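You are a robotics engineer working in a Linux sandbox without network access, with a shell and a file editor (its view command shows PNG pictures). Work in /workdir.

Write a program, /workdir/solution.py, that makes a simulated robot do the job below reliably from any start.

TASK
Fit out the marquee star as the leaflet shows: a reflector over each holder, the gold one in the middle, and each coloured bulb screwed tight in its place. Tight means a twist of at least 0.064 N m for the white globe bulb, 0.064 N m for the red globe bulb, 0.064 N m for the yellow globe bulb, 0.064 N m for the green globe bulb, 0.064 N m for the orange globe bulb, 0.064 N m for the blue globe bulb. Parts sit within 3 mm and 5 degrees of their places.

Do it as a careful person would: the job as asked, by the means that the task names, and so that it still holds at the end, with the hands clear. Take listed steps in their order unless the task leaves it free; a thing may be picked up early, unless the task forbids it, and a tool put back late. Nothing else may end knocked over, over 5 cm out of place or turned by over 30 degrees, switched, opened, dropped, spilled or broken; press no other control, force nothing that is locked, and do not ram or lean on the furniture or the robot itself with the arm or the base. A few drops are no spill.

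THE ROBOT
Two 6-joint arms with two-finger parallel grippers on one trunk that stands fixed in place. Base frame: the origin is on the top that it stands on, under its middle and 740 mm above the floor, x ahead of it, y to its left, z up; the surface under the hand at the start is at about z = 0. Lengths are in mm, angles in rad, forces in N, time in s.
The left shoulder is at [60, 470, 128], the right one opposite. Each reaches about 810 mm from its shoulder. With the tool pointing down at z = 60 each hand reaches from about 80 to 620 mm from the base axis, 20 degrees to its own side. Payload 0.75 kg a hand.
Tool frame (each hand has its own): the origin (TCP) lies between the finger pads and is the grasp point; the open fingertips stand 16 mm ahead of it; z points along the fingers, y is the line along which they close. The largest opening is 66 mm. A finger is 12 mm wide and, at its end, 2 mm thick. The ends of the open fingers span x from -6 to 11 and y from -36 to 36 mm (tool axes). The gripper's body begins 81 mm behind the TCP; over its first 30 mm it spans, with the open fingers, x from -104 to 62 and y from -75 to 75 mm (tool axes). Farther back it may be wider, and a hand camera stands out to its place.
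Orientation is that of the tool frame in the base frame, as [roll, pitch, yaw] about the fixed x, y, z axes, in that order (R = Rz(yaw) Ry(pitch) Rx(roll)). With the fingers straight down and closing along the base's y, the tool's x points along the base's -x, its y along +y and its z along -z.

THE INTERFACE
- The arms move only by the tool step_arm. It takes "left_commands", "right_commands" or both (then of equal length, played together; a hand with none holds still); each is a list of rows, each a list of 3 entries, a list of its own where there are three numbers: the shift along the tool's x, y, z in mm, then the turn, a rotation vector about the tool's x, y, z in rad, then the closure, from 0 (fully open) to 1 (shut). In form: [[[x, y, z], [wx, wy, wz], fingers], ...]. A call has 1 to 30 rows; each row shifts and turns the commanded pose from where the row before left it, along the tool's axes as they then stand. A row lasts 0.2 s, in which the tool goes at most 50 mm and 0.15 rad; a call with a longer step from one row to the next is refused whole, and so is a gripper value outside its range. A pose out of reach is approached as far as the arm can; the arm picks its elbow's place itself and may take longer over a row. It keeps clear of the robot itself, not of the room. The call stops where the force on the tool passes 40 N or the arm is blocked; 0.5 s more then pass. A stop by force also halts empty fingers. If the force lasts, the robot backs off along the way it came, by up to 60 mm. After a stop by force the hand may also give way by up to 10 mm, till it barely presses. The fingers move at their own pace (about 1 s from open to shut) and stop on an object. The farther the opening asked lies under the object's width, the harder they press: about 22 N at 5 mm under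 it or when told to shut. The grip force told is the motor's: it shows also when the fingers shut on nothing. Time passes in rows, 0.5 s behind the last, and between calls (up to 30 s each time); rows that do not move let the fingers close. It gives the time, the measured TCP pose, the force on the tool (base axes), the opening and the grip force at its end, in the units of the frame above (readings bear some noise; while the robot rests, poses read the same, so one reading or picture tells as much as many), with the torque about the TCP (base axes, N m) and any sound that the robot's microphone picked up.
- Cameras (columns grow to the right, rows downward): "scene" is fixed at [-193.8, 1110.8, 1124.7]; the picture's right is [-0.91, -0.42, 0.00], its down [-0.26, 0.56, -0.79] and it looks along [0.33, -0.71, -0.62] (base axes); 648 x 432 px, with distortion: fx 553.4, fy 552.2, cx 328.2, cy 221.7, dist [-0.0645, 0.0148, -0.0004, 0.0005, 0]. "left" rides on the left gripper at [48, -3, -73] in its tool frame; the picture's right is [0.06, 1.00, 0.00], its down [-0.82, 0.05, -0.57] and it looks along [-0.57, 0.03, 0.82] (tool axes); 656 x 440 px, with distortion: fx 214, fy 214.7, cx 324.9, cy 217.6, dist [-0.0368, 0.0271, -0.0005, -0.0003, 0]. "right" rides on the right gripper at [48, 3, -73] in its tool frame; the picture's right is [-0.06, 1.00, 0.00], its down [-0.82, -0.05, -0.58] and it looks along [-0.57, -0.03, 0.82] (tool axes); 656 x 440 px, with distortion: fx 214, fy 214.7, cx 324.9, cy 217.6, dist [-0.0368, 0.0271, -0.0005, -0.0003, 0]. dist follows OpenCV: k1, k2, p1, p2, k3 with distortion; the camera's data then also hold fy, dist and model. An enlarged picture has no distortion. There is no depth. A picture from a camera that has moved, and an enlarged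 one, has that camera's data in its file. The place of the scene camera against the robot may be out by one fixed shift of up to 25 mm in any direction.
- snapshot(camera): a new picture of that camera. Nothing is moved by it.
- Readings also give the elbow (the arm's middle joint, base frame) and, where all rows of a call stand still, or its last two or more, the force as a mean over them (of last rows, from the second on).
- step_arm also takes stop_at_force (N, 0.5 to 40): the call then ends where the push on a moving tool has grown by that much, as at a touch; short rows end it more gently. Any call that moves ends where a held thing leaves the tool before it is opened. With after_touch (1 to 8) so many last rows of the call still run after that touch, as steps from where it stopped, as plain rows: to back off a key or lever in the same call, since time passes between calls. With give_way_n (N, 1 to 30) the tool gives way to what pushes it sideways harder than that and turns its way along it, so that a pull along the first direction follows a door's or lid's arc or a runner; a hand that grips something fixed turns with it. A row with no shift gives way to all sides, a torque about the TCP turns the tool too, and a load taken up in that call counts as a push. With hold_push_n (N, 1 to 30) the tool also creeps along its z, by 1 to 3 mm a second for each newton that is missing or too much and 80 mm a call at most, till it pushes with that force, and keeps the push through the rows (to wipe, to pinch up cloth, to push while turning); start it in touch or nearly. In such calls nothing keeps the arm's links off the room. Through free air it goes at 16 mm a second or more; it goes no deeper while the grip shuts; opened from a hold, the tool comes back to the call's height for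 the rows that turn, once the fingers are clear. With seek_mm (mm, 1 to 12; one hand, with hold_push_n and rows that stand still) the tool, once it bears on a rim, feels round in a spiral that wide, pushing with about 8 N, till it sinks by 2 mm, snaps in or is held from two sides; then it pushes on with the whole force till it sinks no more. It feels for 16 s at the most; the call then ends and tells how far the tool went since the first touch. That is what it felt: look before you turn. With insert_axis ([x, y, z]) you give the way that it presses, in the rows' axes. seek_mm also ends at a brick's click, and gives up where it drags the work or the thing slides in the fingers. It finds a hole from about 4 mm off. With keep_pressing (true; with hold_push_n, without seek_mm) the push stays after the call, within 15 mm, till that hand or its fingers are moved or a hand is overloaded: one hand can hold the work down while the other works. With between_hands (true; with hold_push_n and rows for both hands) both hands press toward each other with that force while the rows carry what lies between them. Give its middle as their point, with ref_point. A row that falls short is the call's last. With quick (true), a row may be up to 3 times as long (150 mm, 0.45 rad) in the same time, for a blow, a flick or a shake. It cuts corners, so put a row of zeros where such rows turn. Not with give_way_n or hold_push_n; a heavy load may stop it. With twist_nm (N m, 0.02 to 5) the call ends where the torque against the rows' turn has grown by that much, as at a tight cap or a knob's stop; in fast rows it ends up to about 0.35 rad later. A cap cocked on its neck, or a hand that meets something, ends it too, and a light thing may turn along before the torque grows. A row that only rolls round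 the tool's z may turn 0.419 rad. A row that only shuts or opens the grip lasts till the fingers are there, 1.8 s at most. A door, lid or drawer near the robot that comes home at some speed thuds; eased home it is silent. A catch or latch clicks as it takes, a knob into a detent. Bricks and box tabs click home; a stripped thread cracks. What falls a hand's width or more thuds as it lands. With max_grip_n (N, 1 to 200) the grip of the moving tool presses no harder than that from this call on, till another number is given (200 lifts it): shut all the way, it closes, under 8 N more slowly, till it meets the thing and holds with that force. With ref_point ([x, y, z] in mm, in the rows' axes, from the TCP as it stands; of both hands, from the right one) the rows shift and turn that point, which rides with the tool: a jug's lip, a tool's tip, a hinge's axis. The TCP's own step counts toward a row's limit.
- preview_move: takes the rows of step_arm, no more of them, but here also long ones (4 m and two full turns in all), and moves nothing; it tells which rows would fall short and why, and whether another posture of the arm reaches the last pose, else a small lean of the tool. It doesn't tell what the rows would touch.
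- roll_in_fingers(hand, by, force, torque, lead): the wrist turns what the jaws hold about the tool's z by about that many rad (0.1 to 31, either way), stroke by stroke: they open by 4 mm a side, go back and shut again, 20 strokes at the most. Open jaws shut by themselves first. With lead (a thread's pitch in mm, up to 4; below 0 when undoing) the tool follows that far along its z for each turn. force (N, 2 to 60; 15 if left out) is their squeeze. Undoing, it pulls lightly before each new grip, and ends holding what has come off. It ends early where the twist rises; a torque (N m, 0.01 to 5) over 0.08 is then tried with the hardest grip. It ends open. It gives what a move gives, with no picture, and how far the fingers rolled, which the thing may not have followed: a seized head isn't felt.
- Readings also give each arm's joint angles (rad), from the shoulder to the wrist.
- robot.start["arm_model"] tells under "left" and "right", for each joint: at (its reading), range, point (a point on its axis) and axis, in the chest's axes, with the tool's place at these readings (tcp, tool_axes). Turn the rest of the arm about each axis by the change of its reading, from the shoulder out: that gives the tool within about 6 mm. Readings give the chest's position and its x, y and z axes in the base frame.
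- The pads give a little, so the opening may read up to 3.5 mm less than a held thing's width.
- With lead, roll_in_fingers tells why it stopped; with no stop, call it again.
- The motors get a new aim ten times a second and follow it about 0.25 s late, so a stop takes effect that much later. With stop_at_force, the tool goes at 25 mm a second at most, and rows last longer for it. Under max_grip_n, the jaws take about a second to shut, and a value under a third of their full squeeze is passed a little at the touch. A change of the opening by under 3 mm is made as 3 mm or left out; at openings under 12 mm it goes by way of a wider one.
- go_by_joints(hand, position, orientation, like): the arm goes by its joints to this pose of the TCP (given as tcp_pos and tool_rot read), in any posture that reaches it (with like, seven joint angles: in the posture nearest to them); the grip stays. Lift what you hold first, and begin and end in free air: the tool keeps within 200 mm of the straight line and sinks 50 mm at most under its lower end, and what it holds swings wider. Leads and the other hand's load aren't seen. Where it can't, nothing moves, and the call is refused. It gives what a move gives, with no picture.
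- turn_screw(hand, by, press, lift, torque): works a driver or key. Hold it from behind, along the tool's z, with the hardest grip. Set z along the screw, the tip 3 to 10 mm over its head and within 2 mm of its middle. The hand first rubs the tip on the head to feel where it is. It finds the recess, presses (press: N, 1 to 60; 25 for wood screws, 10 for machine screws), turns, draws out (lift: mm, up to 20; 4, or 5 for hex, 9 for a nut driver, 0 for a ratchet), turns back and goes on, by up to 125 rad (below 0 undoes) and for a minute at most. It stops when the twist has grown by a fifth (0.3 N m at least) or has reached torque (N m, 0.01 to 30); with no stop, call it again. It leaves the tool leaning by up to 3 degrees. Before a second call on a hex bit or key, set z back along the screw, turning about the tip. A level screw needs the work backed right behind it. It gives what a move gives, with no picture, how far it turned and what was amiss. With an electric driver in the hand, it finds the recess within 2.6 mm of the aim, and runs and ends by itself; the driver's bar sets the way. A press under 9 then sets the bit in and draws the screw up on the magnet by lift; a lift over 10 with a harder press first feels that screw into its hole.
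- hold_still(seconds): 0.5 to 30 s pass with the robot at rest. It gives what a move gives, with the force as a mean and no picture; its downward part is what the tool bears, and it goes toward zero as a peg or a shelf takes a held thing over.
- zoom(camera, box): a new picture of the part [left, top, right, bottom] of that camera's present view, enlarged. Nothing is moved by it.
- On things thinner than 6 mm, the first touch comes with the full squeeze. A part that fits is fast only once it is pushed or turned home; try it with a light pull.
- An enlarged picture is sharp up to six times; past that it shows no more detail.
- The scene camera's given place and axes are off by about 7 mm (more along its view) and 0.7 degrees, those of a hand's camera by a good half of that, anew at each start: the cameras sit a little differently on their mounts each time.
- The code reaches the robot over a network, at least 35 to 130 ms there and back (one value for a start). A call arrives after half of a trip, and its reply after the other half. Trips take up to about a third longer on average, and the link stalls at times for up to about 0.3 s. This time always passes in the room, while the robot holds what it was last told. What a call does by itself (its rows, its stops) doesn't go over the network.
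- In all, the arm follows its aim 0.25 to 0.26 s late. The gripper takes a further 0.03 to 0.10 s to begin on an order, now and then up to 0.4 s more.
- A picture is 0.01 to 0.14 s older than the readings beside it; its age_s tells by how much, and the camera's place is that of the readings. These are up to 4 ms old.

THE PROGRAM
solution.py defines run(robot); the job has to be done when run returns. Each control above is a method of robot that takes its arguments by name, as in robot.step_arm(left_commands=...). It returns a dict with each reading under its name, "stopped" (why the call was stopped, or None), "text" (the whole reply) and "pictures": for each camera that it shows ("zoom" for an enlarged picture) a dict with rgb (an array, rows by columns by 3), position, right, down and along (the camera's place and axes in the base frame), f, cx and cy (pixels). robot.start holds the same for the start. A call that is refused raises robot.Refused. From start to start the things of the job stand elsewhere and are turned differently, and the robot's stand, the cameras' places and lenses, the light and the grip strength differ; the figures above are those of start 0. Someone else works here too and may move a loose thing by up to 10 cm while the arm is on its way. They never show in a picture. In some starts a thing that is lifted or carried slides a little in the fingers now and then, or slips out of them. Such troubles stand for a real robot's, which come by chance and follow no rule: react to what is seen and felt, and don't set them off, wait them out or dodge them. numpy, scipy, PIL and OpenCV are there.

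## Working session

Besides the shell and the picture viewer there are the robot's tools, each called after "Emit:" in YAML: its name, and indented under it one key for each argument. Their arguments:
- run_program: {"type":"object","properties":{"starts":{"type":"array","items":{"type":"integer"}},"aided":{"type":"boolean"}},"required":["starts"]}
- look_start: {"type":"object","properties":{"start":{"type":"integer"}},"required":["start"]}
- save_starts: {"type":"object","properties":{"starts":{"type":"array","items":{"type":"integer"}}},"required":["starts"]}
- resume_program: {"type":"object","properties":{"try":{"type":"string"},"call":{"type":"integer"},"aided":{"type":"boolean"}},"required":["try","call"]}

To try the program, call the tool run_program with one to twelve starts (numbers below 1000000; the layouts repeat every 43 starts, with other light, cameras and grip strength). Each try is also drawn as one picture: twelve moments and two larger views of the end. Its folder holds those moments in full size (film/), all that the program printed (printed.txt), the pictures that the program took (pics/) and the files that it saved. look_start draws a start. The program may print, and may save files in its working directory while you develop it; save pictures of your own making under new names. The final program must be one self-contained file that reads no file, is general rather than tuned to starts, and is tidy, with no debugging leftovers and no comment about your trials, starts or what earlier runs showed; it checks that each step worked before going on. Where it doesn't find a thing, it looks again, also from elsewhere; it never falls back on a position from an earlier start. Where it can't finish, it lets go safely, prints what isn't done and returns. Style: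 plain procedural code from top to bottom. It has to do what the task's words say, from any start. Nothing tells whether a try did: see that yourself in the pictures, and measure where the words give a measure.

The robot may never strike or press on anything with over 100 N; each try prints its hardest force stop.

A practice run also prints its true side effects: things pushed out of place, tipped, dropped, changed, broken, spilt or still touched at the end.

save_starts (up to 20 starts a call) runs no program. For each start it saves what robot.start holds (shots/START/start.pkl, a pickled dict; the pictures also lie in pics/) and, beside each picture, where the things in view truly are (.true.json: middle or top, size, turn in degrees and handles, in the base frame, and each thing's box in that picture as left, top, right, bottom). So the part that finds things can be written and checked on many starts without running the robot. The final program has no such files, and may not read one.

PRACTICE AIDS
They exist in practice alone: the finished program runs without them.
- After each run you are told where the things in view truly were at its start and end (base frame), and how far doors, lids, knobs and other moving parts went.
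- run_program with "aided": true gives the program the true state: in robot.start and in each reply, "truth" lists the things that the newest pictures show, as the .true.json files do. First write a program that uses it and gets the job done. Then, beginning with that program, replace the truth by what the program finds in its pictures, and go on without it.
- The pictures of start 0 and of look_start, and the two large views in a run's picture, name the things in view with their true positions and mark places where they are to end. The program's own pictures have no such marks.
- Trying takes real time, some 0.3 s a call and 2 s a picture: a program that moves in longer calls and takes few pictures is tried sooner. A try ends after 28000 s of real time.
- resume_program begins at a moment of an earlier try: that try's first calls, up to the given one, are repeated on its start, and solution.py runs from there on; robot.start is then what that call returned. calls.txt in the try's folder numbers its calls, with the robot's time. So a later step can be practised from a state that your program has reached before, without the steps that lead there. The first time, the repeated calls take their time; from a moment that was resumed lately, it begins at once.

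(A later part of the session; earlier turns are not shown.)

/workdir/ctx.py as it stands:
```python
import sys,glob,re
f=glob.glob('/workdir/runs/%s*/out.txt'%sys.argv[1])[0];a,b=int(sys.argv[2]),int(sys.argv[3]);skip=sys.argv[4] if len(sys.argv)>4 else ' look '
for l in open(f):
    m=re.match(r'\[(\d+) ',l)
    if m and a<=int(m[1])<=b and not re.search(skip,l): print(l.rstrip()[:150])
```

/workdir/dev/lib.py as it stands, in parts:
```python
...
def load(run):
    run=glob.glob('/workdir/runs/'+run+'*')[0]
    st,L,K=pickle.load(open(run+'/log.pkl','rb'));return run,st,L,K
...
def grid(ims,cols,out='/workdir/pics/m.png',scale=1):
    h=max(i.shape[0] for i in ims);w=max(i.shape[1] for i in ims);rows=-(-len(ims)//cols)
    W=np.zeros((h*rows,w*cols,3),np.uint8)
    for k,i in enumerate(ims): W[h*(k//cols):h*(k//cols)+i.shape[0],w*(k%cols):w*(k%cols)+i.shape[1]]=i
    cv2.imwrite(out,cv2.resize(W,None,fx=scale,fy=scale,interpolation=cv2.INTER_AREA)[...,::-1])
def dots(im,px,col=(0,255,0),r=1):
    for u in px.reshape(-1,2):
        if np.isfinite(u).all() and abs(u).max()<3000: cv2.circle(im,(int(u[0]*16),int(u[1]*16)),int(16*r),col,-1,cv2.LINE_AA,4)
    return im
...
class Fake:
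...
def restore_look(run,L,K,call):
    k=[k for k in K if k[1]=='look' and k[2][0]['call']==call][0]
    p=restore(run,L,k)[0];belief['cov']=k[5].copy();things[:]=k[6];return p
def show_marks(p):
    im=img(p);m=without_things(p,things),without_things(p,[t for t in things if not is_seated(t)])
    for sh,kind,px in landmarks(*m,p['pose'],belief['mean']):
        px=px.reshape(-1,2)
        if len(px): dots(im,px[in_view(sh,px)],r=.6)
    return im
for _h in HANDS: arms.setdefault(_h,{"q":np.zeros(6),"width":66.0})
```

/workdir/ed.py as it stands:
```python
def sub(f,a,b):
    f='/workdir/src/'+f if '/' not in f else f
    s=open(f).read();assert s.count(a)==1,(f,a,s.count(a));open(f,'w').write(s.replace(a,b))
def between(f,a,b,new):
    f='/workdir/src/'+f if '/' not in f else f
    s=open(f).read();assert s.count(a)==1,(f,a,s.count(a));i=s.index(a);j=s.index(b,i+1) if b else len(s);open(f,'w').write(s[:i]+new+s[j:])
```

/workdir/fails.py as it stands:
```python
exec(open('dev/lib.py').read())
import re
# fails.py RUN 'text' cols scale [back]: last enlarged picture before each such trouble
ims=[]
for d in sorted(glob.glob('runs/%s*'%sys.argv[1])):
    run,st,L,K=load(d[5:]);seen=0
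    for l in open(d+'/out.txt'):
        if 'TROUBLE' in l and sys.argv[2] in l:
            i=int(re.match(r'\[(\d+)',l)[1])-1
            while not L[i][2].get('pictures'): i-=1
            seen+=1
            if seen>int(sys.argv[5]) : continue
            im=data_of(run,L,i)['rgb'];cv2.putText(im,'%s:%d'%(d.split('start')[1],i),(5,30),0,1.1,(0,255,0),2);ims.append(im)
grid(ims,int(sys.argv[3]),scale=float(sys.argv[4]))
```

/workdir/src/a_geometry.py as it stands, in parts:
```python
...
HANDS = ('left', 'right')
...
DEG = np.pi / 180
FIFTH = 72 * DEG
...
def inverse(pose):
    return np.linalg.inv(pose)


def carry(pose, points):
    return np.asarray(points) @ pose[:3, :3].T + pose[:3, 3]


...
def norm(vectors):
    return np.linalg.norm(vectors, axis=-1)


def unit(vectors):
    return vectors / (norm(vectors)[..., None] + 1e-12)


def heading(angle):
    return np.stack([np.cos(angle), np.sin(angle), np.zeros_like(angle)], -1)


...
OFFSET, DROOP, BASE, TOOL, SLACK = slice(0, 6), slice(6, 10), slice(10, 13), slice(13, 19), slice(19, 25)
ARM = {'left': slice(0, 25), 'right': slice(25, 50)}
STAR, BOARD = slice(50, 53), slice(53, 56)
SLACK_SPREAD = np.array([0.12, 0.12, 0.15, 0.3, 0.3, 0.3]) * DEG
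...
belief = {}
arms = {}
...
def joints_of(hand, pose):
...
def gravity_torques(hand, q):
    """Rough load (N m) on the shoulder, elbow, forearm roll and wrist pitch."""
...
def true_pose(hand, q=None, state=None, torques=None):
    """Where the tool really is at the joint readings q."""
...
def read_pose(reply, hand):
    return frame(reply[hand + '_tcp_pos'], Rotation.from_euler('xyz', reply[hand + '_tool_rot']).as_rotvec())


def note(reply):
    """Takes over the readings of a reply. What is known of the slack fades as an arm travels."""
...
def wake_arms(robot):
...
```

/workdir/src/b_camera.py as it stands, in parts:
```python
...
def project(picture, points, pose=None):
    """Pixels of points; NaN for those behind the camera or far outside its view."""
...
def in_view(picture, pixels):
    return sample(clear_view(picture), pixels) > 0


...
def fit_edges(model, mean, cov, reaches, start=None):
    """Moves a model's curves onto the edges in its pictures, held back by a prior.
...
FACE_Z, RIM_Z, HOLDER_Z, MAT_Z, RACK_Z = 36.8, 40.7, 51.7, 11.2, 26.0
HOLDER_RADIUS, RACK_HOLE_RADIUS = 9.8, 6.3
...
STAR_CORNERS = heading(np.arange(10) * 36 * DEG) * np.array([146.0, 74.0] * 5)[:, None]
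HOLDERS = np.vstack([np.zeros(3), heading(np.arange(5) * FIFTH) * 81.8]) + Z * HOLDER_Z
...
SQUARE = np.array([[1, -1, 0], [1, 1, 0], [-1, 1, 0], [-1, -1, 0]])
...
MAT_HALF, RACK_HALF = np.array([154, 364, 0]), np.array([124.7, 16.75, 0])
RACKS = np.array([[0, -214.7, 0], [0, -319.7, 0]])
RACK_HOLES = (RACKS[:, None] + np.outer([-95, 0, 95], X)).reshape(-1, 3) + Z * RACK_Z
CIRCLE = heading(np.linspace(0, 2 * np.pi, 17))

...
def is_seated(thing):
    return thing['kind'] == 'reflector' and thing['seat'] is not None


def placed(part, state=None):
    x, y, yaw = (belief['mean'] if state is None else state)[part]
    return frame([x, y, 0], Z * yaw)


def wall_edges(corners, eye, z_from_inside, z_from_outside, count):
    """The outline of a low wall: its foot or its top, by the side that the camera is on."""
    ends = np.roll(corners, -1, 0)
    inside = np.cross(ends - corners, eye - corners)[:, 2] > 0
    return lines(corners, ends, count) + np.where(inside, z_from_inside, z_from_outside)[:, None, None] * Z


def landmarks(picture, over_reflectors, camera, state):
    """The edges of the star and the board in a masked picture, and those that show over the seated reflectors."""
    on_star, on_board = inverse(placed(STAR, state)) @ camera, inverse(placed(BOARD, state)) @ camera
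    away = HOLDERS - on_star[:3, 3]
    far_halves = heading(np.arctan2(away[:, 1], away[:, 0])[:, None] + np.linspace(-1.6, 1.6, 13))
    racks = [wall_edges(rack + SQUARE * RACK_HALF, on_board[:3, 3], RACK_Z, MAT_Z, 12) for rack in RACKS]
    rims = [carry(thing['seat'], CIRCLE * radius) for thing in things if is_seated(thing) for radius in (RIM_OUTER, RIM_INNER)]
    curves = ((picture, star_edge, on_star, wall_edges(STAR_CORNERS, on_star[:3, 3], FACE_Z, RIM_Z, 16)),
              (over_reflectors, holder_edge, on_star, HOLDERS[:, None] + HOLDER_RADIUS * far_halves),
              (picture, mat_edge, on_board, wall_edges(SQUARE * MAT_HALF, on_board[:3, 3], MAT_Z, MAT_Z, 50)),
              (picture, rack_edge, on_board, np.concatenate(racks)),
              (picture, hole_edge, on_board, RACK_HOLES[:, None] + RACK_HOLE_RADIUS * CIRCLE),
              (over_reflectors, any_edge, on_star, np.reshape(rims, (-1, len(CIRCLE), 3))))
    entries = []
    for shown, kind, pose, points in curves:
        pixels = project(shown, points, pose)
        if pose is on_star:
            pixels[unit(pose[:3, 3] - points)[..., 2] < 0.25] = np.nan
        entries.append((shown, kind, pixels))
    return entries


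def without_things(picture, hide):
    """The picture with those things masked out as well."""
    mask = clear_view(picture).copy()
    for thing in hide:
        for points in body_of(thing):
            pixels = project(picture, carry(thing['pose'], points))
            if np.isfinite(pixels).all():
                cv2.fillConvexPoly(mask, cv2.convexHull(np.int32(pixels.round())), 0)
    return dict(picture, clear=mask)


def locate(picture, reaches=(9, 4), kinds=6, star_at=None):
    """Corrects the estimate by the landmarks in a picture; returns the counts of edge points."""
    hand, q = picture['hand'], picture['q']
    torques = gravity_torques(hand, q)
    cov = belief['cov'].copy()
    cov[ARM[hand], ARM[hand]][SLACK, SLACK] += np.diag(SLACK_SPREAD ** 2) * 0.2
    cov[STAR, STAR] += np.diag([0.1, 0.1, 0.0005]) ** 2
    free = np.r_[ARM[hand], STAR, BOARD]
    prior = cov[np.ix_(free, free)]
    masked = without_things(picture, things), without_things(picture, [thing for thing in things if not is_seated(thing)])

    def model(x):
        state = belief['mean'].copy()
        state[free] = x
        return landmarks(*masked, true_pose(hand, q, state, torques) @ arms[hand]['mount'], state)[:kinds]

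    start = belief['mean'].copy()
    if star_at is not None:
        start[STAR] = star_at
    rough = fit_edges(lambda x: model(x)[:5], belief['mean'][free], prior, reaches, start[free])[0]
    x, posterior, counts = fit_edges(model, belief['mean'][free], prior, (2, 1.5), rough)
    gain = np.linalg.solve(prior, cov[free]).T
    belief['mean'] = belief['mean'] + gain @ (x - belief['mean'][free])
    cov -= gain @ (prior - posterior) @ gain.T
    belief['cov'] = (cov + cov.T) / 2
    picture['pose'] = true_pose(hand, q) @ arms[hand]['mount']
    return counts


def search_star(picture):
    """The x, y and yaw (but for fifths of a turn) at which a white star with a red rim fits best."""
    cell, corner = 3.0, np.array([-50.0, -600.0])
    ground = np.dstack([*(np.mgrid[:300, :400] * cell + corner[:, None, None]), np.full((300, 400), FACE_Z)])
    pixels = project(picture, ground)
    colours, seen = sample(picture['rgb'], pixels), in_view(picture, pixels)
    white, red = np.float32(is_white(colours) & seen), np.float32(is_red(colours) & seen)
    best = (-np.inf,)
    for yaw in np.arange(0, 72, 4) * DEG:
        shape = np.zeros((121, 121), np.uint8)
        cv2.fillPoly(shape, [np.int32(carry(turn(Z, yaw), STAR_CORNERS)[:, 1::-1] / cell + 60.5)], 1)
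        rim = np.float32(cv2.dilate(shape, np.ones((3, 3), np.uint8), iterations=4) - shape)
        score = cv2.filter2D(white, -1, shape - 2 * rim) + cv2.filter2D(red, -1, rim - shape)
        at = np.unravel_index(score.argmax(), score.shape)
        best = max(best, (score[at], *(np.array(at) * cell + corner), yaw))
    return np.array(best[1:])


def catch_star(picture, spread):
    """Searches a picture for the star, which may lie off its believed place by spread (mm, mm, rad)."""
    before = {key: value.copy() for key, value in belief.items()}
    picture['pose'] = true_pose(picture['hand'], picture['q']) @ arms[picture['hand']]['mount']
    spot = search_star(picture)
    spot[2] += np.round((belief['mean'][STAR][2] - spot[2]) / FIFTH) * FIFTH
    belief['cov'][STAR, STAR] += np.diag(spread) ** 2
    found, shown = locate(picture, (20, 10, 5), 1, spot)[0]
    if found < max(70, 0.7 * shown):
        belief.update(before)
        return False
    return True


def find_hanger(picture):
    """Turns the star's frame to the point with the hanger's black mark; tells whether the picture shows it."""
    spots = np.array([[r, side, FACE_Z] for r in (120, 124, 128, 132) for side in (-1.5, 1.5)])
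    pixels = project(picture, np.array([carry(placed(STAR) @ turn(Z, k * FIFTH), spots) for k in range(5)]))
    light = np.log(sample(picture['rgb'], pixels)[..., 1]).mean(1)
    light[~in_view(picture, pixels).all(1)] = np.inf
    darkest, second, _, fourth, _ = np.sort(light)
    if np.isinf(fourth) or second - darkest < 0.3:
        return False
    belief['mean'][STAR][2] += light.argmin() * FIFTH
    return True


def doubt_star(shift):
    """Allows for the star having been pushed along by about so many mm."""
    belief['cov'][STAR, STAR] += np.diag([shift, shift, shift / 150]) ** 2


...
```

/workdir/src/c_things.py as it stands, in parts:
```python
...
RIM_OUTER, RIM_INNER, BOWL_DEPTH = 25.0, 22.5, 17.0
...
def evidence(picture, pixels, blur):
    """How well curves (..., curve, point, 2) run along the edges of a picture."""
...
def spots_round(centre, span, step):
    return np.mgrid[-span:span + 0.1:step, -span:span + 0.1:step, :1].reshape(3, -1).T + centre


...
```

View /workdir/pics/m.png

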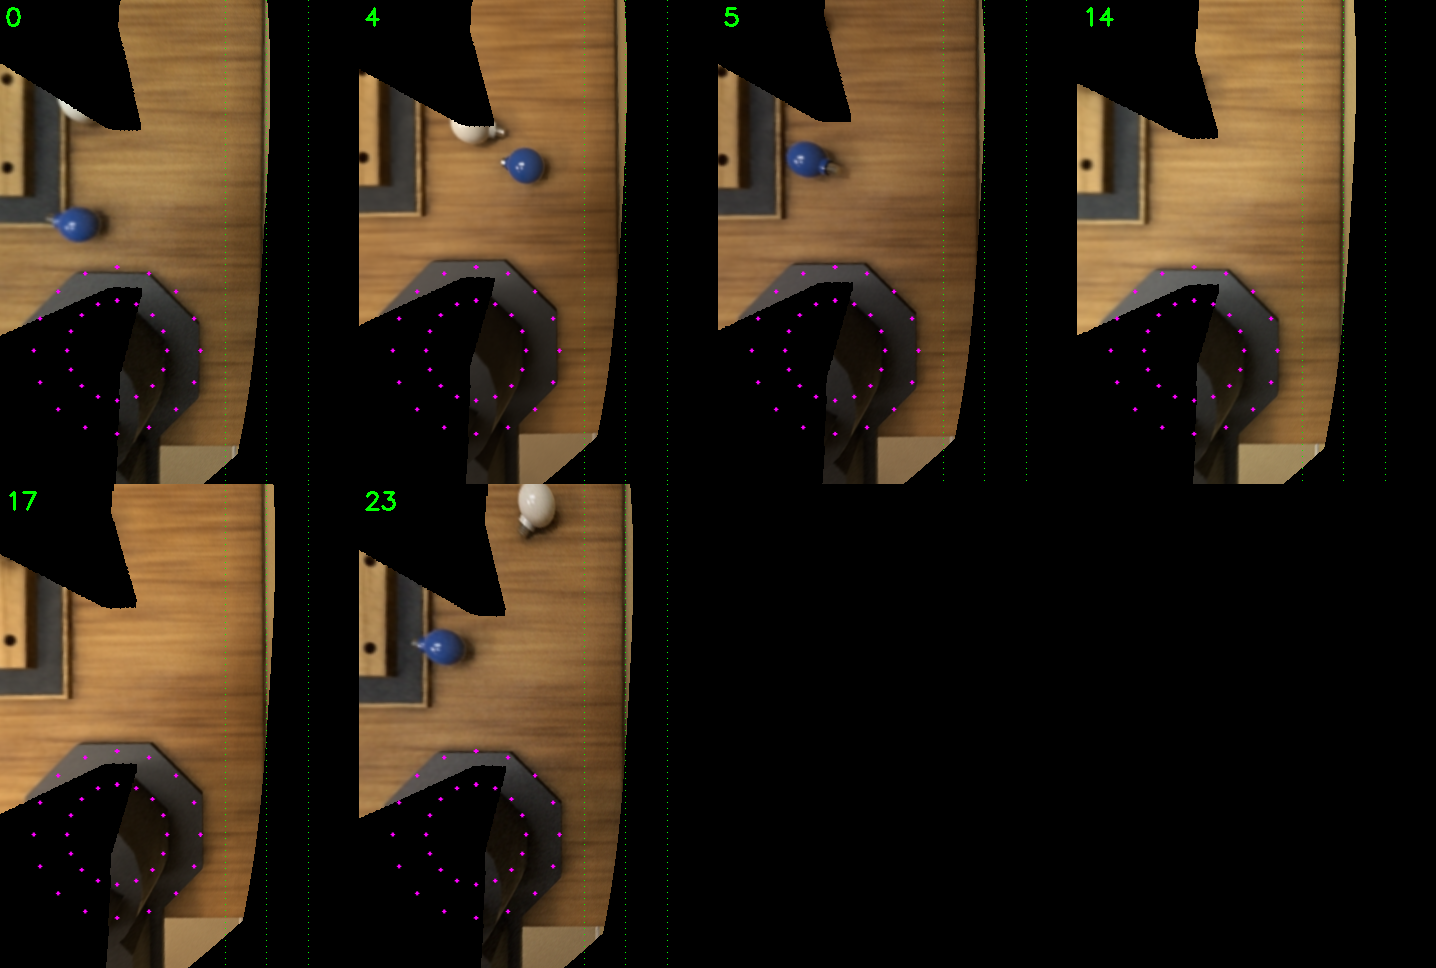

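```bash
cd /workdir; grep -h -B1 "cannot be got at" runs/022*/out.txt | grep -v TROUBLE | cut -c1-90 | sort -t']' -k2 | awk 'NR%2' | head -20; python3 fails.py 022 'got at' 4 .55 2; python3 ctx.py 022_start14 565 600
```

```text
--
--
--
--
--
--
--
--
--
--
[1192 1411] lies [ 536.75 -222.57   29.91] tilt 82 way -56 [71 96 40 94]
[1199 1418] lies [ 536.93 -222.52   29.12] tilt 100 way -42 [ 74  96  89 108]
[680 795] lies [ 537.45 -221.87   28.85] tilt 100 way -42 [ 70  96  82 101]
[593 682] lies [ 538.15 -221.52   28.92] tilt 99 way -45 [ 46  96  73 104]
[987 1129] lies [304.41 -37.23  56.03] tilt 129 way -77 [ 81  96  85 108]
[980 1120] lies [334.77  -0.54  56.04] tilt 137 way -123 [ 84  96  34 108]
[704 850] lies [420.46  63.19  32.29] tilt 64 way -99 [93 96 58 84]
[646 772] lies [420.6   62.99  32.  ] tilt 64 way -99 [92 96 55 78]
[697 842] lies [420.86  63.75  32.04] tilt 64 way -99 [92 96 52 74]
[811 985] lies [421.1   63.75  32.22] tilt 64 way -99 [90 96 56 82]
[567 646] refit 566 [28 33 20 24]
[567 646] grip [ 3.23 -0.09  2.63] [-32.39   0.05 -47.26] tilt 0.8
[567 646] set in: globe [ 0.31  1.85 33.95] tip [-0.17  1.67 -1.85]
[575 661] globe on 574 [ 2.77 -3.41 32.63]
[578 663] globe on 577 [ 2.8  -4.06 32.56]
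[578 663] TROUBLE fit_bulb the bulb does not stand in its holder
[579 664] CHECKPOINT 579 after call 579
[579 664] === fit_bulb 3
[586 675] lies [ 537.5  -221.86   28.55] tilt 96 way -49 [ 66  96  54 108]
[586 675] TROUBLE fit_bulb the part cannot be got at
[587 678] CHECKPOINT 587 after call 587
[587 678] === fit_bulb 3
[593 682] lies [ 538.15 -221.52   28.92] tilt 99 way -45 [ 46  96  73 104]
[593 682] TROUBLE fit_bulb the part cannot be got at
[594 685] CHECKPOINT 594 after call 594
[594 685] === fit_bulb 5
[600 692] TROUBLE fit_bulb the bulb is no longer where it was
```

View /workdir/pics/m.png

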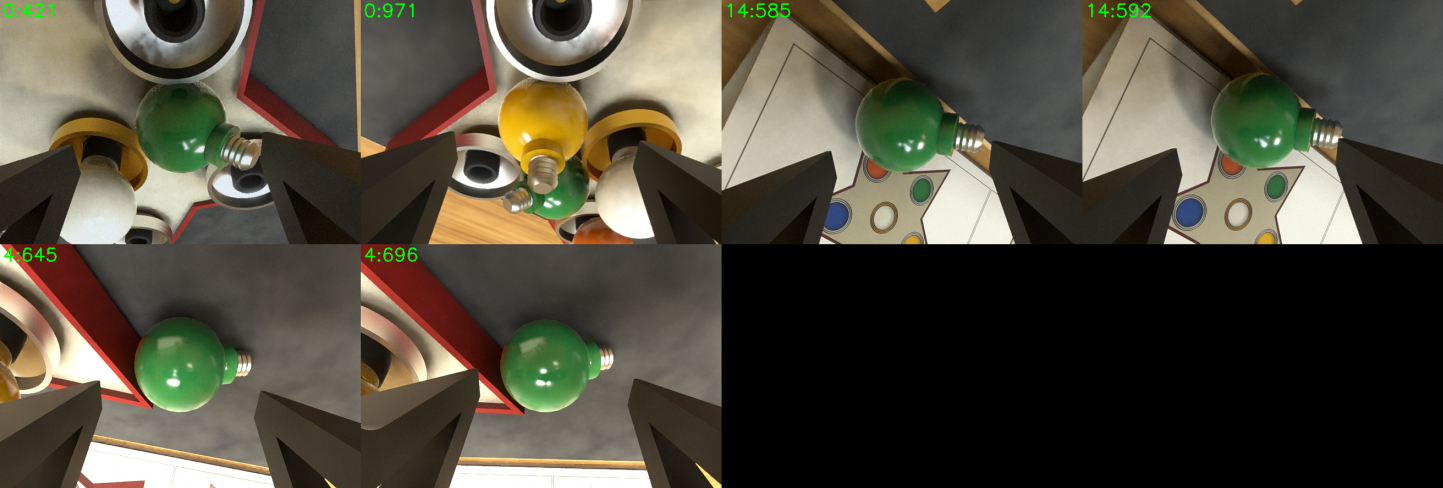

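```bash
cd /workdir; grep -n "TROUBLE fit_reflector" runs/022*/out.txt | cut -c6-140; for s in 5 23; do echo "-- $s"; awk '/=== fit_bulb/{exit} /===|offset|TROUBLE|planned|STOPPED/' runs/022_start$s/out.txt | cut -c1-100; done
```

```text
022_start17/out.txt:152:[154 166] TROUBLE fit_reflector the part does not show in the fingers
022_start17/out.txt:235:[228 224] TROUBLE fit_reflector the part is no longer where it was
022_start23/out.txt:125:[129 139] TROUBLE fit_reflector the reflector did not go over its holder
022_start23/out.txt:136:[141 166] TROUBLE fit_reflector the part is no longer where it was
022_start23/out.txt:145:[152 186] TROUBLE fit_reflector stopped in row 1 (right hand): the held thing left the tool; the commanded pose
022_start23/out.txt:232:[229 253] TROUBLE fit_reflector the grip no longer serves
022_start5/out.txt:128:[128 133] TROUBLE fit_reflector the reflector did not go over its holder
-- 5
[2 2] === get_bearings
[22 30] === fit_reflector 0
[40 50] planned left [-19.6   -0.   -53.84] lean 19
[61 81] offset [ -0.27  -0.01 -14.44] tilt 2.5
[65 84] === fit_reflector 5
[65 84] planned left [-32.86  -0.   -46.93] lean 11
[94 116] offset [ 0.43 -0.75  1.87] tilt 0.4
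[103 120] offset [ 0.48 -1.74  8.8 ] tilt 0.8
[125 132] offset [ 0.7  -3.73 12.92] tilt 2.0
[128 133] TROUBLE fit_reflector the reflector did not go over its holder
[136 147] === fit_reflector 5
[136 147] planned left [-32.86  -0.   -46.93] lean 34
[162 171] offset [ 0.51 -1.74  6.96] tilt 0.4
[176 179] offset [  0.5   -0.24 -14.73] tilt 1.1
[180 182] === fit_reflector 1
[180 182] planned left [-26.9   -0.   -50.59] lean 28
[202 206] offset [ -0.26  -0.14 -15.27] tilt 1.8
[206 208] === fit_reflector 4
[206 208] planned left [-19.6   -0.   -53.84] lean 19
[232 234] offset [ -0.18  -1.15 -13.71] tilt 1.8
[236 237] === fit_reflector 2
[236 237] planned left [ -0.    0.  -57.3] lean 1
[259 259] offset [ -0.23   0.64 -15.  ] tilt 1.6
[263 262] === fit_reflector 3
[263 262] planned left [ -0.   -0.  -57.3] lean 2
[285 285] offset [ -0.57   0.23 -15.09] tilt 1.1
-- 23
[2 2] === get_bearings
[22 32] === fit_reflector 0
[40 52] planned left [-19.6    0.   -53.84] lean 21
[62 86] offset [ -0.81   0.13 -13.93] tilt 1.5
[66 89] === fit_reflector 5
[66 89] planned left [-32.86   0.   -46.93] lean 34
[99 122] offset [ 1.48 -3.03  9.71] tilt 0.5
[112 129] offset [ 0.35 -0.03  8.26] tilt 0.4
[126 137] offset [ 2.17 -0.82  6.19] tilt 0.7
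[129 139] TROUBLE fit_reflector the reflector did not go over its holder
[137 152] === fit_reflector 5
[137 152] planned right [-26.9    0.   -50.59] lean 28
[141 166] TROUBLE fit_reflector the part is no longer where it was
[142 169] === fit_reflector 1
[142 169] planned right [-26.9   -0.   -50.59] lean 27
[152 185] STOPPED step_arm stopped in row 1 (right hand): the held thing left the tool; the commande
[152 186] TROUBLE fit_reflector stopped in row 1 (right hand): the held thing left the tool; the com
[155 190] === fit_reflector 1
[155 190] planned right [-32.86  -0.   -46.93] lean 35
[181 214] offset [  0.37   0.79 -15.42] tilt 1.6
[185 217] === fit_reflector 4
[185 217] planned left [ -9.95   0.   -56.43] lean 9
[207 242] offset [-0.4  -2.24  4.27] tilt 0.7
[220 248] offset [ 0.36 -1.8   4.84] tilt 0.5
[229 253] TROUBLE fit_reflector the grip no longer serves
[237 264] === fit_reflector 4
[237 264] planned left [-19.6   -0.   -53.84] lean 20
[241 269] planned left [-19.6   -0.   -53.84] lean 19
[269 296] offset [ 0.97 -2.42  6.5 ] tilt 0.3
[281 302] offset [-0.23 -2.23  7.2 ] tilt 1.0
[290 307] offset [ -0.68   0.04 -15.41] tilt 0.5
[294 310] === fit_reflector 2
[294 310] planned left [ -0.   -0.  -57.3] lean 2
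[319 332] offset [  0.21   0.17 -12.47] tilt 0.5
[323 335] === fit_reflector 3
[341 356] planned left [ -0.    0.  -57.3] lean 2
[370 396] offset [  0.68  -0.43 -13.7 ] tilt 2.1
[374 399] === fit_reflector 5
[441 487] planned left [-32.86  -0.   -46.93] lean 36
[469 538] offset [  0.56  -0.64 -11.68] tilt 4.6
```

```bash
cd /workdir; cat > cl.py <<'EOF'
exec(open('dev/lib.py').read())
# cl.py RUN a b : raw calls
run,st,L,K=load(sys.argv[1])
for i in range(int(sys.argv[2]),int(sys.argv[3])+1):
    n,kw,r,aim=L[i]
    h='left' if 'left_commands' in kw else 'right' if 'right_commands' in kw else None
    if h is None: continue
    rows=kw[h+'_commands'];q=joints_of(h,read_pose(r,h))
    print(i,h[0],len(rows),'pos',np.array(r[h+'_tcp_pos']),'q',q,'lead',np.round((aim[h]-q)*1e3).astype(int),'F',np.round(r[h+'_ft_force']).astype(int),'Tz',r[h+'_torque'][2],'w',r[h+'_grip_width'],(r['stopped'] or '')[30:70])
EOF
python3 cl.py 022_start5 78 126; python3 cl.py 022_start23 195 222; python3 - <<'EOF'
import pickle
st=pickle.load(open('/workdir/runs/022_start5/log.pkl','rb'))[0]
print([j['range'] for j in st['arm_model']['left']['joints']] if 'joints' in st['arm_model']['left'] else st['arm_model']['left'])
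L=pickle.load(open('/workdir/runs/022_start5/log.pkl','rb'))[1]
print(L[91][2]['text'])
EOF
```

```text
80 l 1 pos [ 375.5 -124.2   74. ] q [-1.06  1.07  0.6  -0.09  0.91  0.27] lead [  1 -16   2  -3 -11  -5] F [-6 11  0] Tz 0.03 w 49.5 
81 l 1 pos [ 375.9 -125.4   73.5] q [-1.06  1.07  0.61 -0.09  0.9   0.26] lead [  1 -15  -4 -10  -4   4] F [0 1 1] Tz -0.04 w 49.5 
82 l 1 pos [ 375.  -126.1   73.7] q [-1.06  1.07  0.6  -0.1   0.9   0.26] lead [  1 -16  -2  -7  -5   5] F [-2  3  0] Tz 0.02 w 49.5 
85 l 1 pos [ 375.  -124.7   74.1] q [-1.06  1.07  0.6  -0.08  0.91  0.25] lead [ -5 -62   3   8  -8  -9] F [ 0 -1 -4] Tz 0.02 w 49.5 
88 l 1 pos [ 375.9 -126.7   78.1] q [-1.06  1.07  0.6  -0.08  0.91  0.25] lead [ -5 -61  10   4 -11  -7] F [  7 -13   1] Tz -0.01 w 49.5 
91 l 2 pos [ 375.2 -127.1   74.4] q [-1.07  1.07  0.61 -0.09  0.88  0.25] lead [ -4 -24  -9   2   3  -6] F [-3  4 -2] Tz 0.02 w 49.5 
94 l 2 pos [ 375.4 -127.    89.6] q [-1.07  1.07  0.57 -0.08  0.94  0.24] lead [ -3 -62   3   3 -12  -4] F [ 4 -8 -2] Tz -0.02 w 49.5 
97 l 1 pos [ 375.  -126.4   84.5] q [-1.07  1.06  0.6  -0.08  0.9   0.25] lead [ -5 -56  11   4 -12  -2] F [  7 -13   0] Tz 0.04 w 49.5 
100 l 2 pos [ 374.5 -127.6   81.4] q [-1.07  1.06  0.62 -0.07  0.88  0.25] lead [ -2 -11  -4  -3  -1  -2] F [-1  4  1] Tz -0.06 w 49.5 
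103 l 2 pos [ 375.3 -128.3   93.8] q [-1.07  1.06  0.57 -0.06  0.93  0.24] lead [ -1 -64   6   1  -8  -8] F [ 0  0 -4] Tz -0.02 w 49.5 
106 l 2 pos [ 374.  -125.3   78.7] q [-1.07  1.06  0.62 -0.08  0.89  0.25] lead [ 0 -9 -2  3 -1 -6] F [ 0 -3  3] Tz 0.02 w 49.5 
109 l 1 pos [ 374.5 -124.8   75.8] q [-1.07  1.06  0.62 -0.08  0.89  0.25] lead [  0 -14  -1   3 -10  -5] F [-6  9  0] Tz 0.0 w 49.5 
110 l 1 pos [ 374.8 -125.4   75.8] q [-1.07  1.06  0.62 -0.08  0.88  0.25] lead [  0 -13  -4  -2  -9  -4] F [-2  5  1] Tz 0.02 w 49.5 
111 l 1 pos [ 375.3 -126.9   76.6] q [-1.07  1.06  0.62 -0.08  0.88  0.25] lead [  0 -14  -3  -2  -5   1] F [ 1 -1  3] Tz -0.06 w 49.5 
112 l 1 pos [ 375.4 -127.    76. ] q [-1.07  1.06  0.62 -0.08  0.88  0.25] lead [  0 -15  -3  -2   0   1] F [-2  3  0] Tz 0.01 w 49.5 
113 l 1 pos [ 374.9 -126.    73.2] q [-1.06  1.06  0.63 -0.09  0.87  0.25] lead [ -1 -14 -13   2  10  -2] F [ 1 -2  1] Tz 0.05 w 49.5 
116 l 1 pos [ 373.3 -124.2   79. ] q [-1.07  1.05  0.63 -0.08  0.89  0.24] lead [ -5 -52 -21   8   1 -11] F [-1  0 -3] Tz 0.02 w 49.5 
119 l 1 pos [ 374.6 -126.7   83.9] q [-1.07  1.05  0.62 -0.08  0.88  0.24] lead [ -5 -49 -18   7   0 -10] F [ 4 -7 -1] Tz 0.0 w 49.5 
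122 l 2 pos [ 374.8 -129.2   85.4] q [-1.07  1.05  0.62 -0.07  0.87  0.24] lead [ -1  -7 -15   0   1  -6] F [ 1 -1  3] Tz -0.02 w 49.5 
125 l 2 pos [ 376.3 -130.3  102.8] q [-1.07  1.05  0.57 -0.06  0.92  0.22] lead [ -1 -58   0  -2  -6   1] F [  7 -13   0] Tz -0.02 w 49.5 
195 l 18 pos [289.9 -99.1 102.3] q [-1.19  1.18  0.21  0.    1.57  0.1 ] lead [-3 -3 -6  6  0 -3] F [ 1 -3  3] Tz -0.01 w 48.5 
198 l 2 pos [289.2 -95.3  77.8] q [-1.18  1.18  0.28 -0.01  1.54  0.09] lead [  1 -64  21   1 -15  -1] F [  6 -16   1] Tz -0.02 w 48.5 
201 l 1 pos [287.9 -96.4  81.4] q [-1.18  1.18  0.28 -0.01  1.54  0.09] lead [  1 -60  25   1 -20   1] F [-2  6 -4] Tz 0.0 w 48.5 
204 l 2 pos [287.4 -98.4  78.1] q [-1.18  1.18  0.29 -0.02  1.52  0.09] lead [  1 -19  13   6 -13   1] F [-3  6  0] Tz 0.02 w 48.5 
207 l 2 pos [287.8 -99.2  89.7] q [-1.18  1.23  0.15 -0.02  1.61  0.09] lead [  0 -29  24   6 -16  -5] F [-4 10 -1] Tz 0.01 w 48.5 
210 l 1 pos [287.2 -95.4  81.2] q [-1.18  1.16  0.31 -0.01  1.52  0.09] lead [ -5 -62  21  11 -15   1] F [  7 -16   1] Tz 0.02 w 48.5 
213 l 1 pos [287.  -96.3  81.4] q [-1.18  1.16  0.31 -0.02  1.52  0.09] lead [ -5 -65  26  12 -23  -1] F [  5 -13   1] Tz -0.05 w 48.5 
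214 l 1 pos [287.7 -97.2  81. ] q [-1.19  1.16  0.32 -0.01  1.5   0.09] lead [ -3 -59  13   7 -13   0] F [  6 -16   1] Tz -0.02 w 48.5 
217 l 2 pos [287.6 -97.8  78.1] q [-1.19  1.16  0.33 -0.01  1.49  0.09] lead [ -2 -18   1   8  -6   0] F [ 0 -1  2] Tz -0.03 w 48.5 
220 l 2 pos [287.4 -97.4  91.3] q [-1.19  1.16  0.28 -0.01  1.54  0.09] lead [ -2  -6 -20   8   8  -3] F [-5 14 -3] Tz 0.0 w 48.5 
{'at': [0.91019, 0.35587, 0.0, 0.95435, -0.00017, 1.84429, 0.90862], 'range': [[-3.05433, 3.05433], [-1.81514, 1.22173], [0.0, 0.0], [0.03491, 3.10669], [-3.05433, 3.05433], [-1.8326, 2.19911], [-3.05433, 3.05433]], 'point': [[60.0, 470.0, -48.0], [60.0, 470.0, 0.0], [60.0, 470.0, 0.0], [158.4, 343.4, 260.5], [277.0, 190.8, 312.0], [336.3, 114.5, 337.7], [335.5, 115.6, 233.0]], 'axis': [[0.0, 0.0, -1.0], [0.7896, 0.6137, 0.0], [0.0, 0.0, 0.0], [0.7896, 0.6137, 0.0], [-0.593, 0.7629, -0.2575], [0.7895, 0.6137, 0.0002], [0.0078, -0.0104, 0.9999]], 'slides': [False, False, False, False, False, False, False], 'tcp': [334.8, 116.6, 138.0], 'tool_axes': [[-1.0, 0.0007, 0.0071], [0.0007, 0.9999, 0.0104], [-0.0071, 0.0104, -0.9999]]}
time: 116.1
left_tcp_pos: [375.2, -127.1, 74.4]
left_tool_rot: [3.079, 0.578, 1.841]
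left_ft_force: [-2.9, 4.5, -1.8]
left_torque: [-0.11, -0.04, 0.02]
left_grip_width: 49.5
left_grasp_force: 8.1
left_joint angles: [1.065, 0.873, 0.0, 0.808, 0.086, 0.885, -0.253]
left_elbow: [190.0, 235.1, 275.1]
right_tcp_pos: [216.1, -560.8, 192.0]
right_tool_rot: [3.096, -0.068, -1.585]
right_ft_force: [-0.2, -0.7, -0.5]
right_torque: [-0.02, 0.0, 0.0]
right_grip_width: 66.0
right_grasp_force: 0.0
right_joint angles: [-0.436, -0.588, 0.0, 2.224, -0.082, 1.518, -1.988]
right_elbow: [-45.9, -421.1, 411.0]
left joints allow a turn about the tool's z of: [2.793, -3.316]
chest position: [-0.1, 0.1, 128.0]
chest axes: [[1.0, 0.0, 0.0], [0.0, 1.0, 0.0], [0.0, 0.0, 1.0]]
```

```bash
cd /workdir; cat > t44.py <<'EOF'
exec(open('dev/lib.py').read())
rows=[]
for d in sorted(glob.glob('runs/%s*'%sys.argv[1])):
    run,st,L,K=load(d[5:]);prev={h:joints_of(h,read_pose(st,h)) for h in HANDS};bad={h:False for h in HANDS}
    for i,(n,kw,r,aim) in enumerate(L):
        for h in HANDS:
            if h+'_tcp_pos' not in r: continue
            q=joints_of(h,read_pose(r,h))
            if h+'_commands' in kw:
                if r['stopped']: bad[h]=True
                if not bad[h] and np.abs(aim[h]-q).max()<.09: rows.append((d,h,q,q-prev[h],aim[h]-q,gravity_torques(h,q),r[h+'_grasp_force']>3))
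            prev[h]=q
for j,t in ((1,0),(2,1),(4,3),(0,0),(3,2)):
    print('joint',j)
    for d in sorted(set(r[0] for r in rows)):
        for h in HANDS:
            R=[r for r in rows if r[0]==d and r[1]==h and abs(r[3][j])>.012 and abs(r[3][j])<.25]
            if len(R)<25: continue
            s=np.sign([r[3][j] for r in R]);T=np.array([r[5][t] for r in R]);y=np.array([r[4][j] for r in R])*1e3
            A=np.c_[np.ones(len(R)),T,s,s*np.abs(T)];w=np.ones(len(R))
            for _ in range(10): x=np.linalg.lstsq(A*w[:,None],y*w,rcond=None)[0];w=1/np.sqrt(1+((y-A@x)/3)**2)
            if j in(1,2,4): print('  ',d[9:],h,len(R),x,'mad %.1f'%np.median(np.abs(y-A@x)),'T range',np.percentile(T,[5,95]))
EOF
python3 t44.py 022
```

```text
joint 1
   start0 left 44 [ 0.9  -2.88  6.72  1.6 ] mad 2.3 T range [ 2.37 10.31]
   start14 left 54 [-2.19 -1.71 14.93  0.67] mad 3.7 T range [ 2.21 10.28]
   start17 left 45 [-3.89 -2.43 10.89  1.39] mad 1.9 T range [ 4.47 10.17]
   start17 right 27 [-5.52 -1.84  7.99  1.63] mad 1.7 T range [2.13 8.44]
   start23 left 52 [-1.72 -2.99  7.47  1.58] mad 3.4 T range [ 5.14 10.54]
   start4 left 38 [-1.8  -2.59  8.53  1.76] mad 3.0 T range [ 2.71 10.36]
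   start5 left 42 [-6.16 -2.11 11.7   1.13] mad 1.8 T range [ 3.79 10.46]
joint 2
   start0 left 41 [-6.26 -0.17  9.91 -1.08] mad 2.7 T range [3.38 4.43]
   start14 left 52 [ 42.51 -15.72   3.29   0.92] mad 5.5 T range [3.17 4.47]
   start17 left 43 [ 1.96 -2.63 11.18 -1.24] mad 3.1 T range [3.3  4.41]
   start17 right 25 [-6.74 -0.32  9.28 -0.03] mad 1.7 T range [3.03 4.09]
   start23 left 55 [ 3.33 -1.84  9.96 -0.99] mad 5.1 T range [3.11 4.51]
   start4 left 26 [-19.54   3.41  11.67  -1.31] mad 4.6 T range [2.96 4.39]
   start5 left 49 [-1.17 -2.03 11.51 -1.22] mad 4.7 T range [3.11 4.52]
joint 4
   start0 left 94 [  0.64  -7.6    5.79 -12.29] mad 3.1 T range [-0.17  0.41]
   start0 right 25 [  2.59 -18.38   4.57   1.7 ] mad 2.5 T range [-0.06  0.19]
   start14 left 153 [14.91 -7.49  6.47 -6.46] mad 5.6 T range [-0.08  0.3 ]
   start17 left 67 [ 1.87 -4.36  4.44 -5.19] mad 2.4 T range [-0.22  0.44]
   start17 right 45 [ -0.34 -12.32   5.19  -4.06] mad 2.8 T range [-0.29  0.18]
   start23 left 84 [-1.46 -5.99  5.31 -8.62] mad 3.7 T range [-0.35  0.46]
   start4 left 47 [  2.77 -12.11   5.08  -8.11] mad 2.8 T range [-0.26  0.43]
   start5 left 66 [ 4.63 -9.62  3.68 -1.24] mad 3.6 T range [-0.35  0.47]
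joint 0
joint 3
```

```bash
cd /workdir; cp -r src src_022; cat > /tmp/e.py <<'EOF'
import sys;sys.path.insert(0,'/workdir')
from ed import *
between('b_camera.py','def landmarks(','def without_things(','''def landmarks(eye, state):
    """The kinds of edge of the star, of its reflectors and of the board, each with its curves."""
    star, board = placed(STAR, state), placed(BOARD, state)
    over_star, over_board = carry(inverse(star), eye), carry(inverse(board), eye)
    away = HOLDERS - over_star
    far_halves = heading(np.arctan2(away[:, 1], away[:, 0])[:, None] + np.linspace(-1.6, 1.6, 13))
    rims = [carry(thing['seat'], RING * radius) for thing in things if is_seated(thing) for radius in (RIM_OUTER, RIM_INNER)]
    racks = [wall_edges(rack + SQUARE * RACK_HALF, over_board, RACK_Z, MAT_Z, 12) for rack in RACKS]
    of_star = ((star_edge, wall_edges(STAR_CORNERS, over_star, FACE_Z, RIM_Z, 16)),
               (holder_edge, HOLDERS[:, None] + HOLDER_RADIUS * far_halves),
               (any_edge, np.reshape(rims, (-1, len(RING), 3))))
    of_board = ((mat_edge, wall_edges(SQUARE * MAT_HALF, over_board, MAT_Z, MAT_Z, 50)),
                (rack_edge, np.concatenate(racks)), (hole_edge, RACK_HOLES[:, None] + RACK_HOLE_RADIUS * CIRCLE))
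    for _, curves in of_star:
        curves[unit(over_star - curves)[..., 2] < 0.25] = np.nan
    return ([(kind, carry(star, curves)) for kind, curves in of_star]
            + [(kind, carry(board, curves)) for kind, curves in of_board])


''')
between('b_camera.py','def locate(','def search_star(','''def masked_for(picture):
    """For each kind of landmark, the picture without the things that hide it."""
    bare, over_reflectors = (without_things(picture, [t for t in things if not (keep and is_seated(t))]) for keep in (0, 1))
    return [bare, over_reflectors, over_reflectors, bare, bare, bare]


def camera_pose(picture, state=None):
    return true_pose(picture['hand'], picture['q'], state) @ arms[picture['hand']]['mount']


def fit_landmarks(picture, start, star_spread, reaches):
    """The estimate that fits a picture best, searched from a start; and the counts of edge points."""
    hand, masked = picture['hand'], masked_for(picture)
    cov = belief['cov'].copy()
    cov[ARM[hand], ARM[hand]][SLACK, SLACK] += np.diag(SLACK_SPREAD ** 2) * 0.2
    cov[STAR, STAR] += np.diag([star_spread, star_spread, star_spread / 130]) ** 2
    free = np.r_[ARM[hand], STAR, BOARD]
    prior = cov[np.ix_(free, free)]

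    def model(x):
        state = belief['mean'].copy()
        state[free] = x
        camera = camera_pose(picture, state)
        return [(shown, kind, project(shown, curves, camera))
                for shown, (kind, curves) in zip(masked, landmarks(camera[:3, 3], state))]

    rough = fit_edges(lambda x: [entry for entry in model(x) if entry[1] is not any_edge],
                      belief['mean'][free], prior, reaches, start[free])[0] if reaches else start[free]
    x, posterior, counts = fit_edges(model, belief['mean'][free], prior, (2.5, 1.5), rough)
    gain = np.linalg.solve(prior, cov[free]).T
    cov -= gain @ (prior - posterior) @ gain.T
    return {'mean': belief['mean'] + gain @ (x - belief['mean'][free]), 'cov': (cov + cov.T) / 2}, counts


def nudged_star(picture, state):
    """The state with the star shifted and turned a little, to where its edges suit a picture best."""
    camera, masked = camera_pose(picture, state), masked_for(picture)
    shifts, best = spots_round(np.zeros(3), 12, 1.5), (-np.inf,)
    for yaw in np.arange(-4, 5, 2) * DEG:
        turned = state.copy()
        turned[STAR] += Z * yaw
        score = sum(evidence(shown, project(shown, curves + shifts[:, None, None], camera), 1.3)
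                    for shown, (_, curves) in zip(masked[:3], landmarks(camera[:3, 3], turned)))
        turned[STAR] += shifts[score.argmax()]
        best = max(best, (score.max(), turned), key=lambda entry: entry[0])
    return best[1]


def locate(picture):
    """Corrects the estimate by the landmarks in a picture; where the star's do not fit, it may have been pushed."""
    estimate, counts = fit_landmarks(picture, belief['mean'], 0.1, (9, 4))
    found, shown = counts[:3].sum(0)
    if shown > 40 and found < 0.6 * shown:
        other, more = fit_landmarks(picture, nudged_star(picture, estimate['mean']), 6, ())
        if more[:3, 0].sum() > 1.2 * found + 8 and more[:, 0].sum() > counts[:, 0].sum() + 8:
            say('star moved', other['mean'][STAR] - belief['mean'][STAR], counts[:3].ravel(), more[:3].ravel())  # DEV
            estimate, counts = other, more
    belief.update(estimate)
    picture['pose'] = camera_pose(picture)
    return counts


''')
between('b_camera.py','def catch_star(','def find_hanger(','''def catch_star(picture):
    """Searches a whole picture for the star; tells whether it is there."""
    picture['pose'] = camera_pose(picture)
    start = belief['mean'].copy()
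    start[STAR] = search_star(picture)
    start[STAR][2] += np.round((belief['mean'][STAR][2] - start[STAR][2]) / FIFTH) * FIFTH
    estimate, counts = fit_landmarks(picture, start, 40 if 'board' not in belief or True else 0, (20, 10, 5))
    if counts[0, 0] < max(70, 0.7 * counts[0, 1]):
        return False
    belief.update(estimate)
    return True


''')
sub('b_camera.py',"CIRCLE = heading(np.linspace(0, 2 * np.pi, 17))","CIRCLE, RING = heading(np.linspace(0, 2 * np.pi, 17)), heading(np.linspace(0, 2 * np.pi, 29))")
EOF
python3 /tmp/e.py; cat > t45.py <<'EOF'
exec(open('dev/lib.py').read())
import re,time
run,st,L,K=load(sys.argv[1]);wake_arms(Fake(st));looks={k[2][0]['call']:k for k in K if k[1]=='look'}
a,b=int(sys.argv[2]),int(sys.argv[3]);first=min(c for c in looks if c>=a)
old={};doubt={}
for l in open(run+'/out.txt'):
    m=re.match(r'\[(\d+) .*look \w+ (\d+) \[(.*)\]',l)
    if m: old[int(m[2])]=np.array(m[3].split(),int).reshape(-1,2)
    m=re.match(r'\[(\d+) \d+\] (twist|stroke)',l)
    if m: doubt[int(m[1])]=1.0
def say(*a): print('   ',cur,*a)
restore_look(run,L,K,first)
for h in HANDS: arms[h]['q']=joints_of(h,read_pose([l for l in L[:first] if h+'_tcp_pos' in l[2]][-1][2],h))
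S=[];t0=time.time()
for cur in range(first,min(b,len(L))):
    if 'left_tcp_pos' in L[cur][2] and L[cur][0] not in('snapshot','zoom'): note(L[cur][2])
    if cur in doubt: doubt_star(doubt[cur])
    if cur in looks:
        keep=dict(belief);p=restore_look(run,L,K,cur);oldpose=p['pose'];belief.update(keep);p['pose']=camera_pose(p)
        for t in things:
            if t['seat'] is not None: t['pose']=placed(STAR)@t['seat']
            elif norm(t['pose'][:3,3]-oldpose[:3,3])<105: t['pose']=p['pose']@inverse(oldpose)@t['pose']
        c=locate(p);o=old[cur][[0,1,5]].sum(0);n=c[:3].sum(0)
        if n[1]>40: S.append((cur,o[0]/max(o[1],1),n[0]/n[1]))
S=np.array(S);print(sys.argv[1],len(S),'old',np.percentile(S[:,1],[5,25,50]),'new',np.percentile(S[:,2],[5,25,50]),'poor',[(int(s[0]),round(s[2],2)) for s in S if s[2]<.45],'t %.0f'%(time.time()-t0))
EOF
(python3 t45.py 022_start0 230 760; python3 t45.py 022_start14 220 760) > /tmp/a.txt 2>&1 & (python3 t45.py 022_start4 200 660; python3 t45.py 022_start23 480 1000; python3 t45.py 022_start17 330 780) > /tmp/b.txt 2>&1; wait; cat /tmp/a.txt /tmp/b.txt | sed 's/np.float64//g'
```

```text
    361 star moved [-0.44 -4.86 -0.02] [  9  35   2  21  43 141] [ 18  31  10  24 108 139]
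    405 star moved [-0.76 -2.08  0.  ] [ 19  56   4  38 109 217] [ 36  57  23  37 108 218]
    437 star moved [-1.11  1.84  0.01] [10 13  2 13 22 54] [ 0 12  1 13 51 55]
    449 star moved [-0.78 -4.15 -0.01] [  8  37   2  20  46 109] [ 21  39   0  26  58 115]
    453 star moved [1.48 3.22 0.01] [10 35  1  2 10 36] [16 31  1  1 33 34]
    511 star moved [ 0.67  0.73 -0.01] [ 3 25  0 13 31 59] [ 3 25  3 13 53 60]
    653 star moved [ 0.79 -3.   -0.  ] [ 3 30  0  0  6 14] [29 34  0  0  6 17]
    692 star moved [-2.5   2.04  0.03] [19 20  2 13 10 58] [ 4 21  1 13 56 58]
    700 star moved [ 2.27 -0.63 -0.03] [  9  55   9  28  62 133] [ 43  53  11  29  87 133]
    714 star moved [-0.21  1.18 -0.01] [ 26  52   8  19  24 102] [ 37  50  14  18  52 101]
    757 star moved [-0.55 -2.82  0.  ] [  9  56   4  37  96 196] [ 31  58  25  36 101 194]
022_start0 99 old [0.12 0.22 0.28] new [0.38 0.47 0.54] poor [(365, (0.42)), (403, (0.45)), (409, (0.43)), (413, (0.43)), (415, (0.44)), (430, (0.4)), (446, (0.44)), (449, (0.44)), (500, (0.45)), (571, (0.17)), (648, (0.35)), (656, (0.41)), (659, (0.43)), (662, (0.42)), (665, (0.44)), (668, (0.39)), (671, (0.36)), (674, (0.31)), (679, (0.37)), (688, (0.38))] t 41
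    290 star moved [-1.09  1.96  0.03] [ 1 17  0 10 19 34] [ 8 15  0  9 29 33]
    358 star moved [-0.55 -4.   -0.03] [  3  45   3  13  44 132] [ 34  41   9  17  93 126]
    371 star moved [ 0.92 -2.97 -0.  ] [ 19  69  10  64 144 307] [ 51  75  45  65 143 308]
    397 star moved [-0.3   3.67  0.  ] [ 17  26  18  31  68 135] [  8  25  11  31 113 137]
022_start14 106 old [0.08 0.22 0.36] new [0.37 0.44 0.53] poor [(373, (0.37)), (464, (0.38)), (488, (0.37)), (491, (0.42)), (500, (0.41)), (503, (0.39)), (506, (0.38)), (509, (0.4)), (515, (0.44)), (518, (0.43)), (609, (0.44)), (611, (0.4)), (613, (0.32)), (656, (0.41)), (658, (0.4)), (660, (0.29)), (662, (0.43)), (666, (0.44)), (705, (0.45)), (708, (0.44)), (712, (0.41)), (715, (0.37)), (718, (0.43)), (721, (0.43)), (724, (0.42)), (728, (0.43)), (731, (0.41)), (734, (0.41)), (748, (0.44)), (752, (0.38)), (754, (0.29))] t 40
    424 star moved [ 0.13 -1.92  0.  ] [ 3 34  0 13 34 64] [24 36  0 13 31 64]
    479 star moved [-0.12  4.33  0.04] [ 3 32  0 13 22 94] [12 29  0 16 38 95]
    505 star moved [ 9.04 -6.93 -0.02] [  0  49   0  14  30 160] [  3  34   0  15  51 158]
    507 star moved [ 8.73 -9.86 -0.07] [  1  79   0  34  62 249] [  3  65   0  40  82 232]
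    509 star moved [10.45 -2.39 -0.03] [  1  28   0  20  38 124] [  5  40   0  34  61 144]
    511 star moved [-11.28 -10.86   0.01] [  0  44   1  15  23 110] [  9  62   0  22  31 122]
    513 star moved [  1.22 -11.75  -0.09] [  4  65   1  39  79 258] [ 37  79  25  46 140 287]
    560 star moved [-0.32  1.12 -0.  ] [23 25  5 13  6 55] [10 24  0 13 49 53]
022_start4 83 old [0.06 0.13 0.21] new [0.31 0.5  0.6 ] poor [(479, (0.36)), (500, (0.07)), (505, (0.26)), (507, (0.25)), (509, (0.3)), (511, (0.19)), (567, (0.44)), (625, (0.41)), (627, (0.43))] t 28
    826 star moved [ 0.16 -0.63 -0.01] [ 3 18  0  0 26 83] [ 2 18  0  0 48 83]
022_start23 92 old [0.44 0.55 0.61] new [0.48 0.57 0.66] poor [(554, (0.4)), (857, (0.4))] t 29
022_start17 64 old [0.37 0.5  0.61] new [0.4  0.55 0.67] poor [(447, (0.36)), (451, (0.37)), (727, (0.4)), (730, (0.4)), (738, (0.39)), (741, (0.4))] t 21
```

```bash
cd /workdir; python3 - <<'EOF'
s=open('dev/lib.py').read()
i=s.index('def show_marks');j=s.index('for _h in')
s=s[:i]+'''def show_marks(p,k=1):
    im=cv2.resize(np.clip(255*(p['rgb']/255)**.7,0,255).astype(np.uint8),None,fx=k,fy=k,interpolation=cv2.INTER_CUBIC)
    for sh,(kind,c) in zip(masked_for(p),landmarks(p['pose'][:3,3],belief['mean'])):
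        px=project(p,c).reshape(-1,2)
        if len(px): dots(im,(px[in_view(sh,px)]+.5)*k-.5,r=.5*k)
    return im
'''+s[j:]
open('dev/lib.py','w').write(s)
s=open('t45.py').read()
s=s.replace("c=locate(p);","c=locate(p);SH.append(show_marks(p,2)[:500]) if str(cur) in sys.argv[4:] else 0;").replace("S=[];t0","SH=[];S=[];t0")+"if SH: grid(SH,1)\n"
open('t45.py','w').write(s)
EOF
python3 t45.py 022_start0 230 460 430 437 446 >/dev/null
```

```text
(no output)
```

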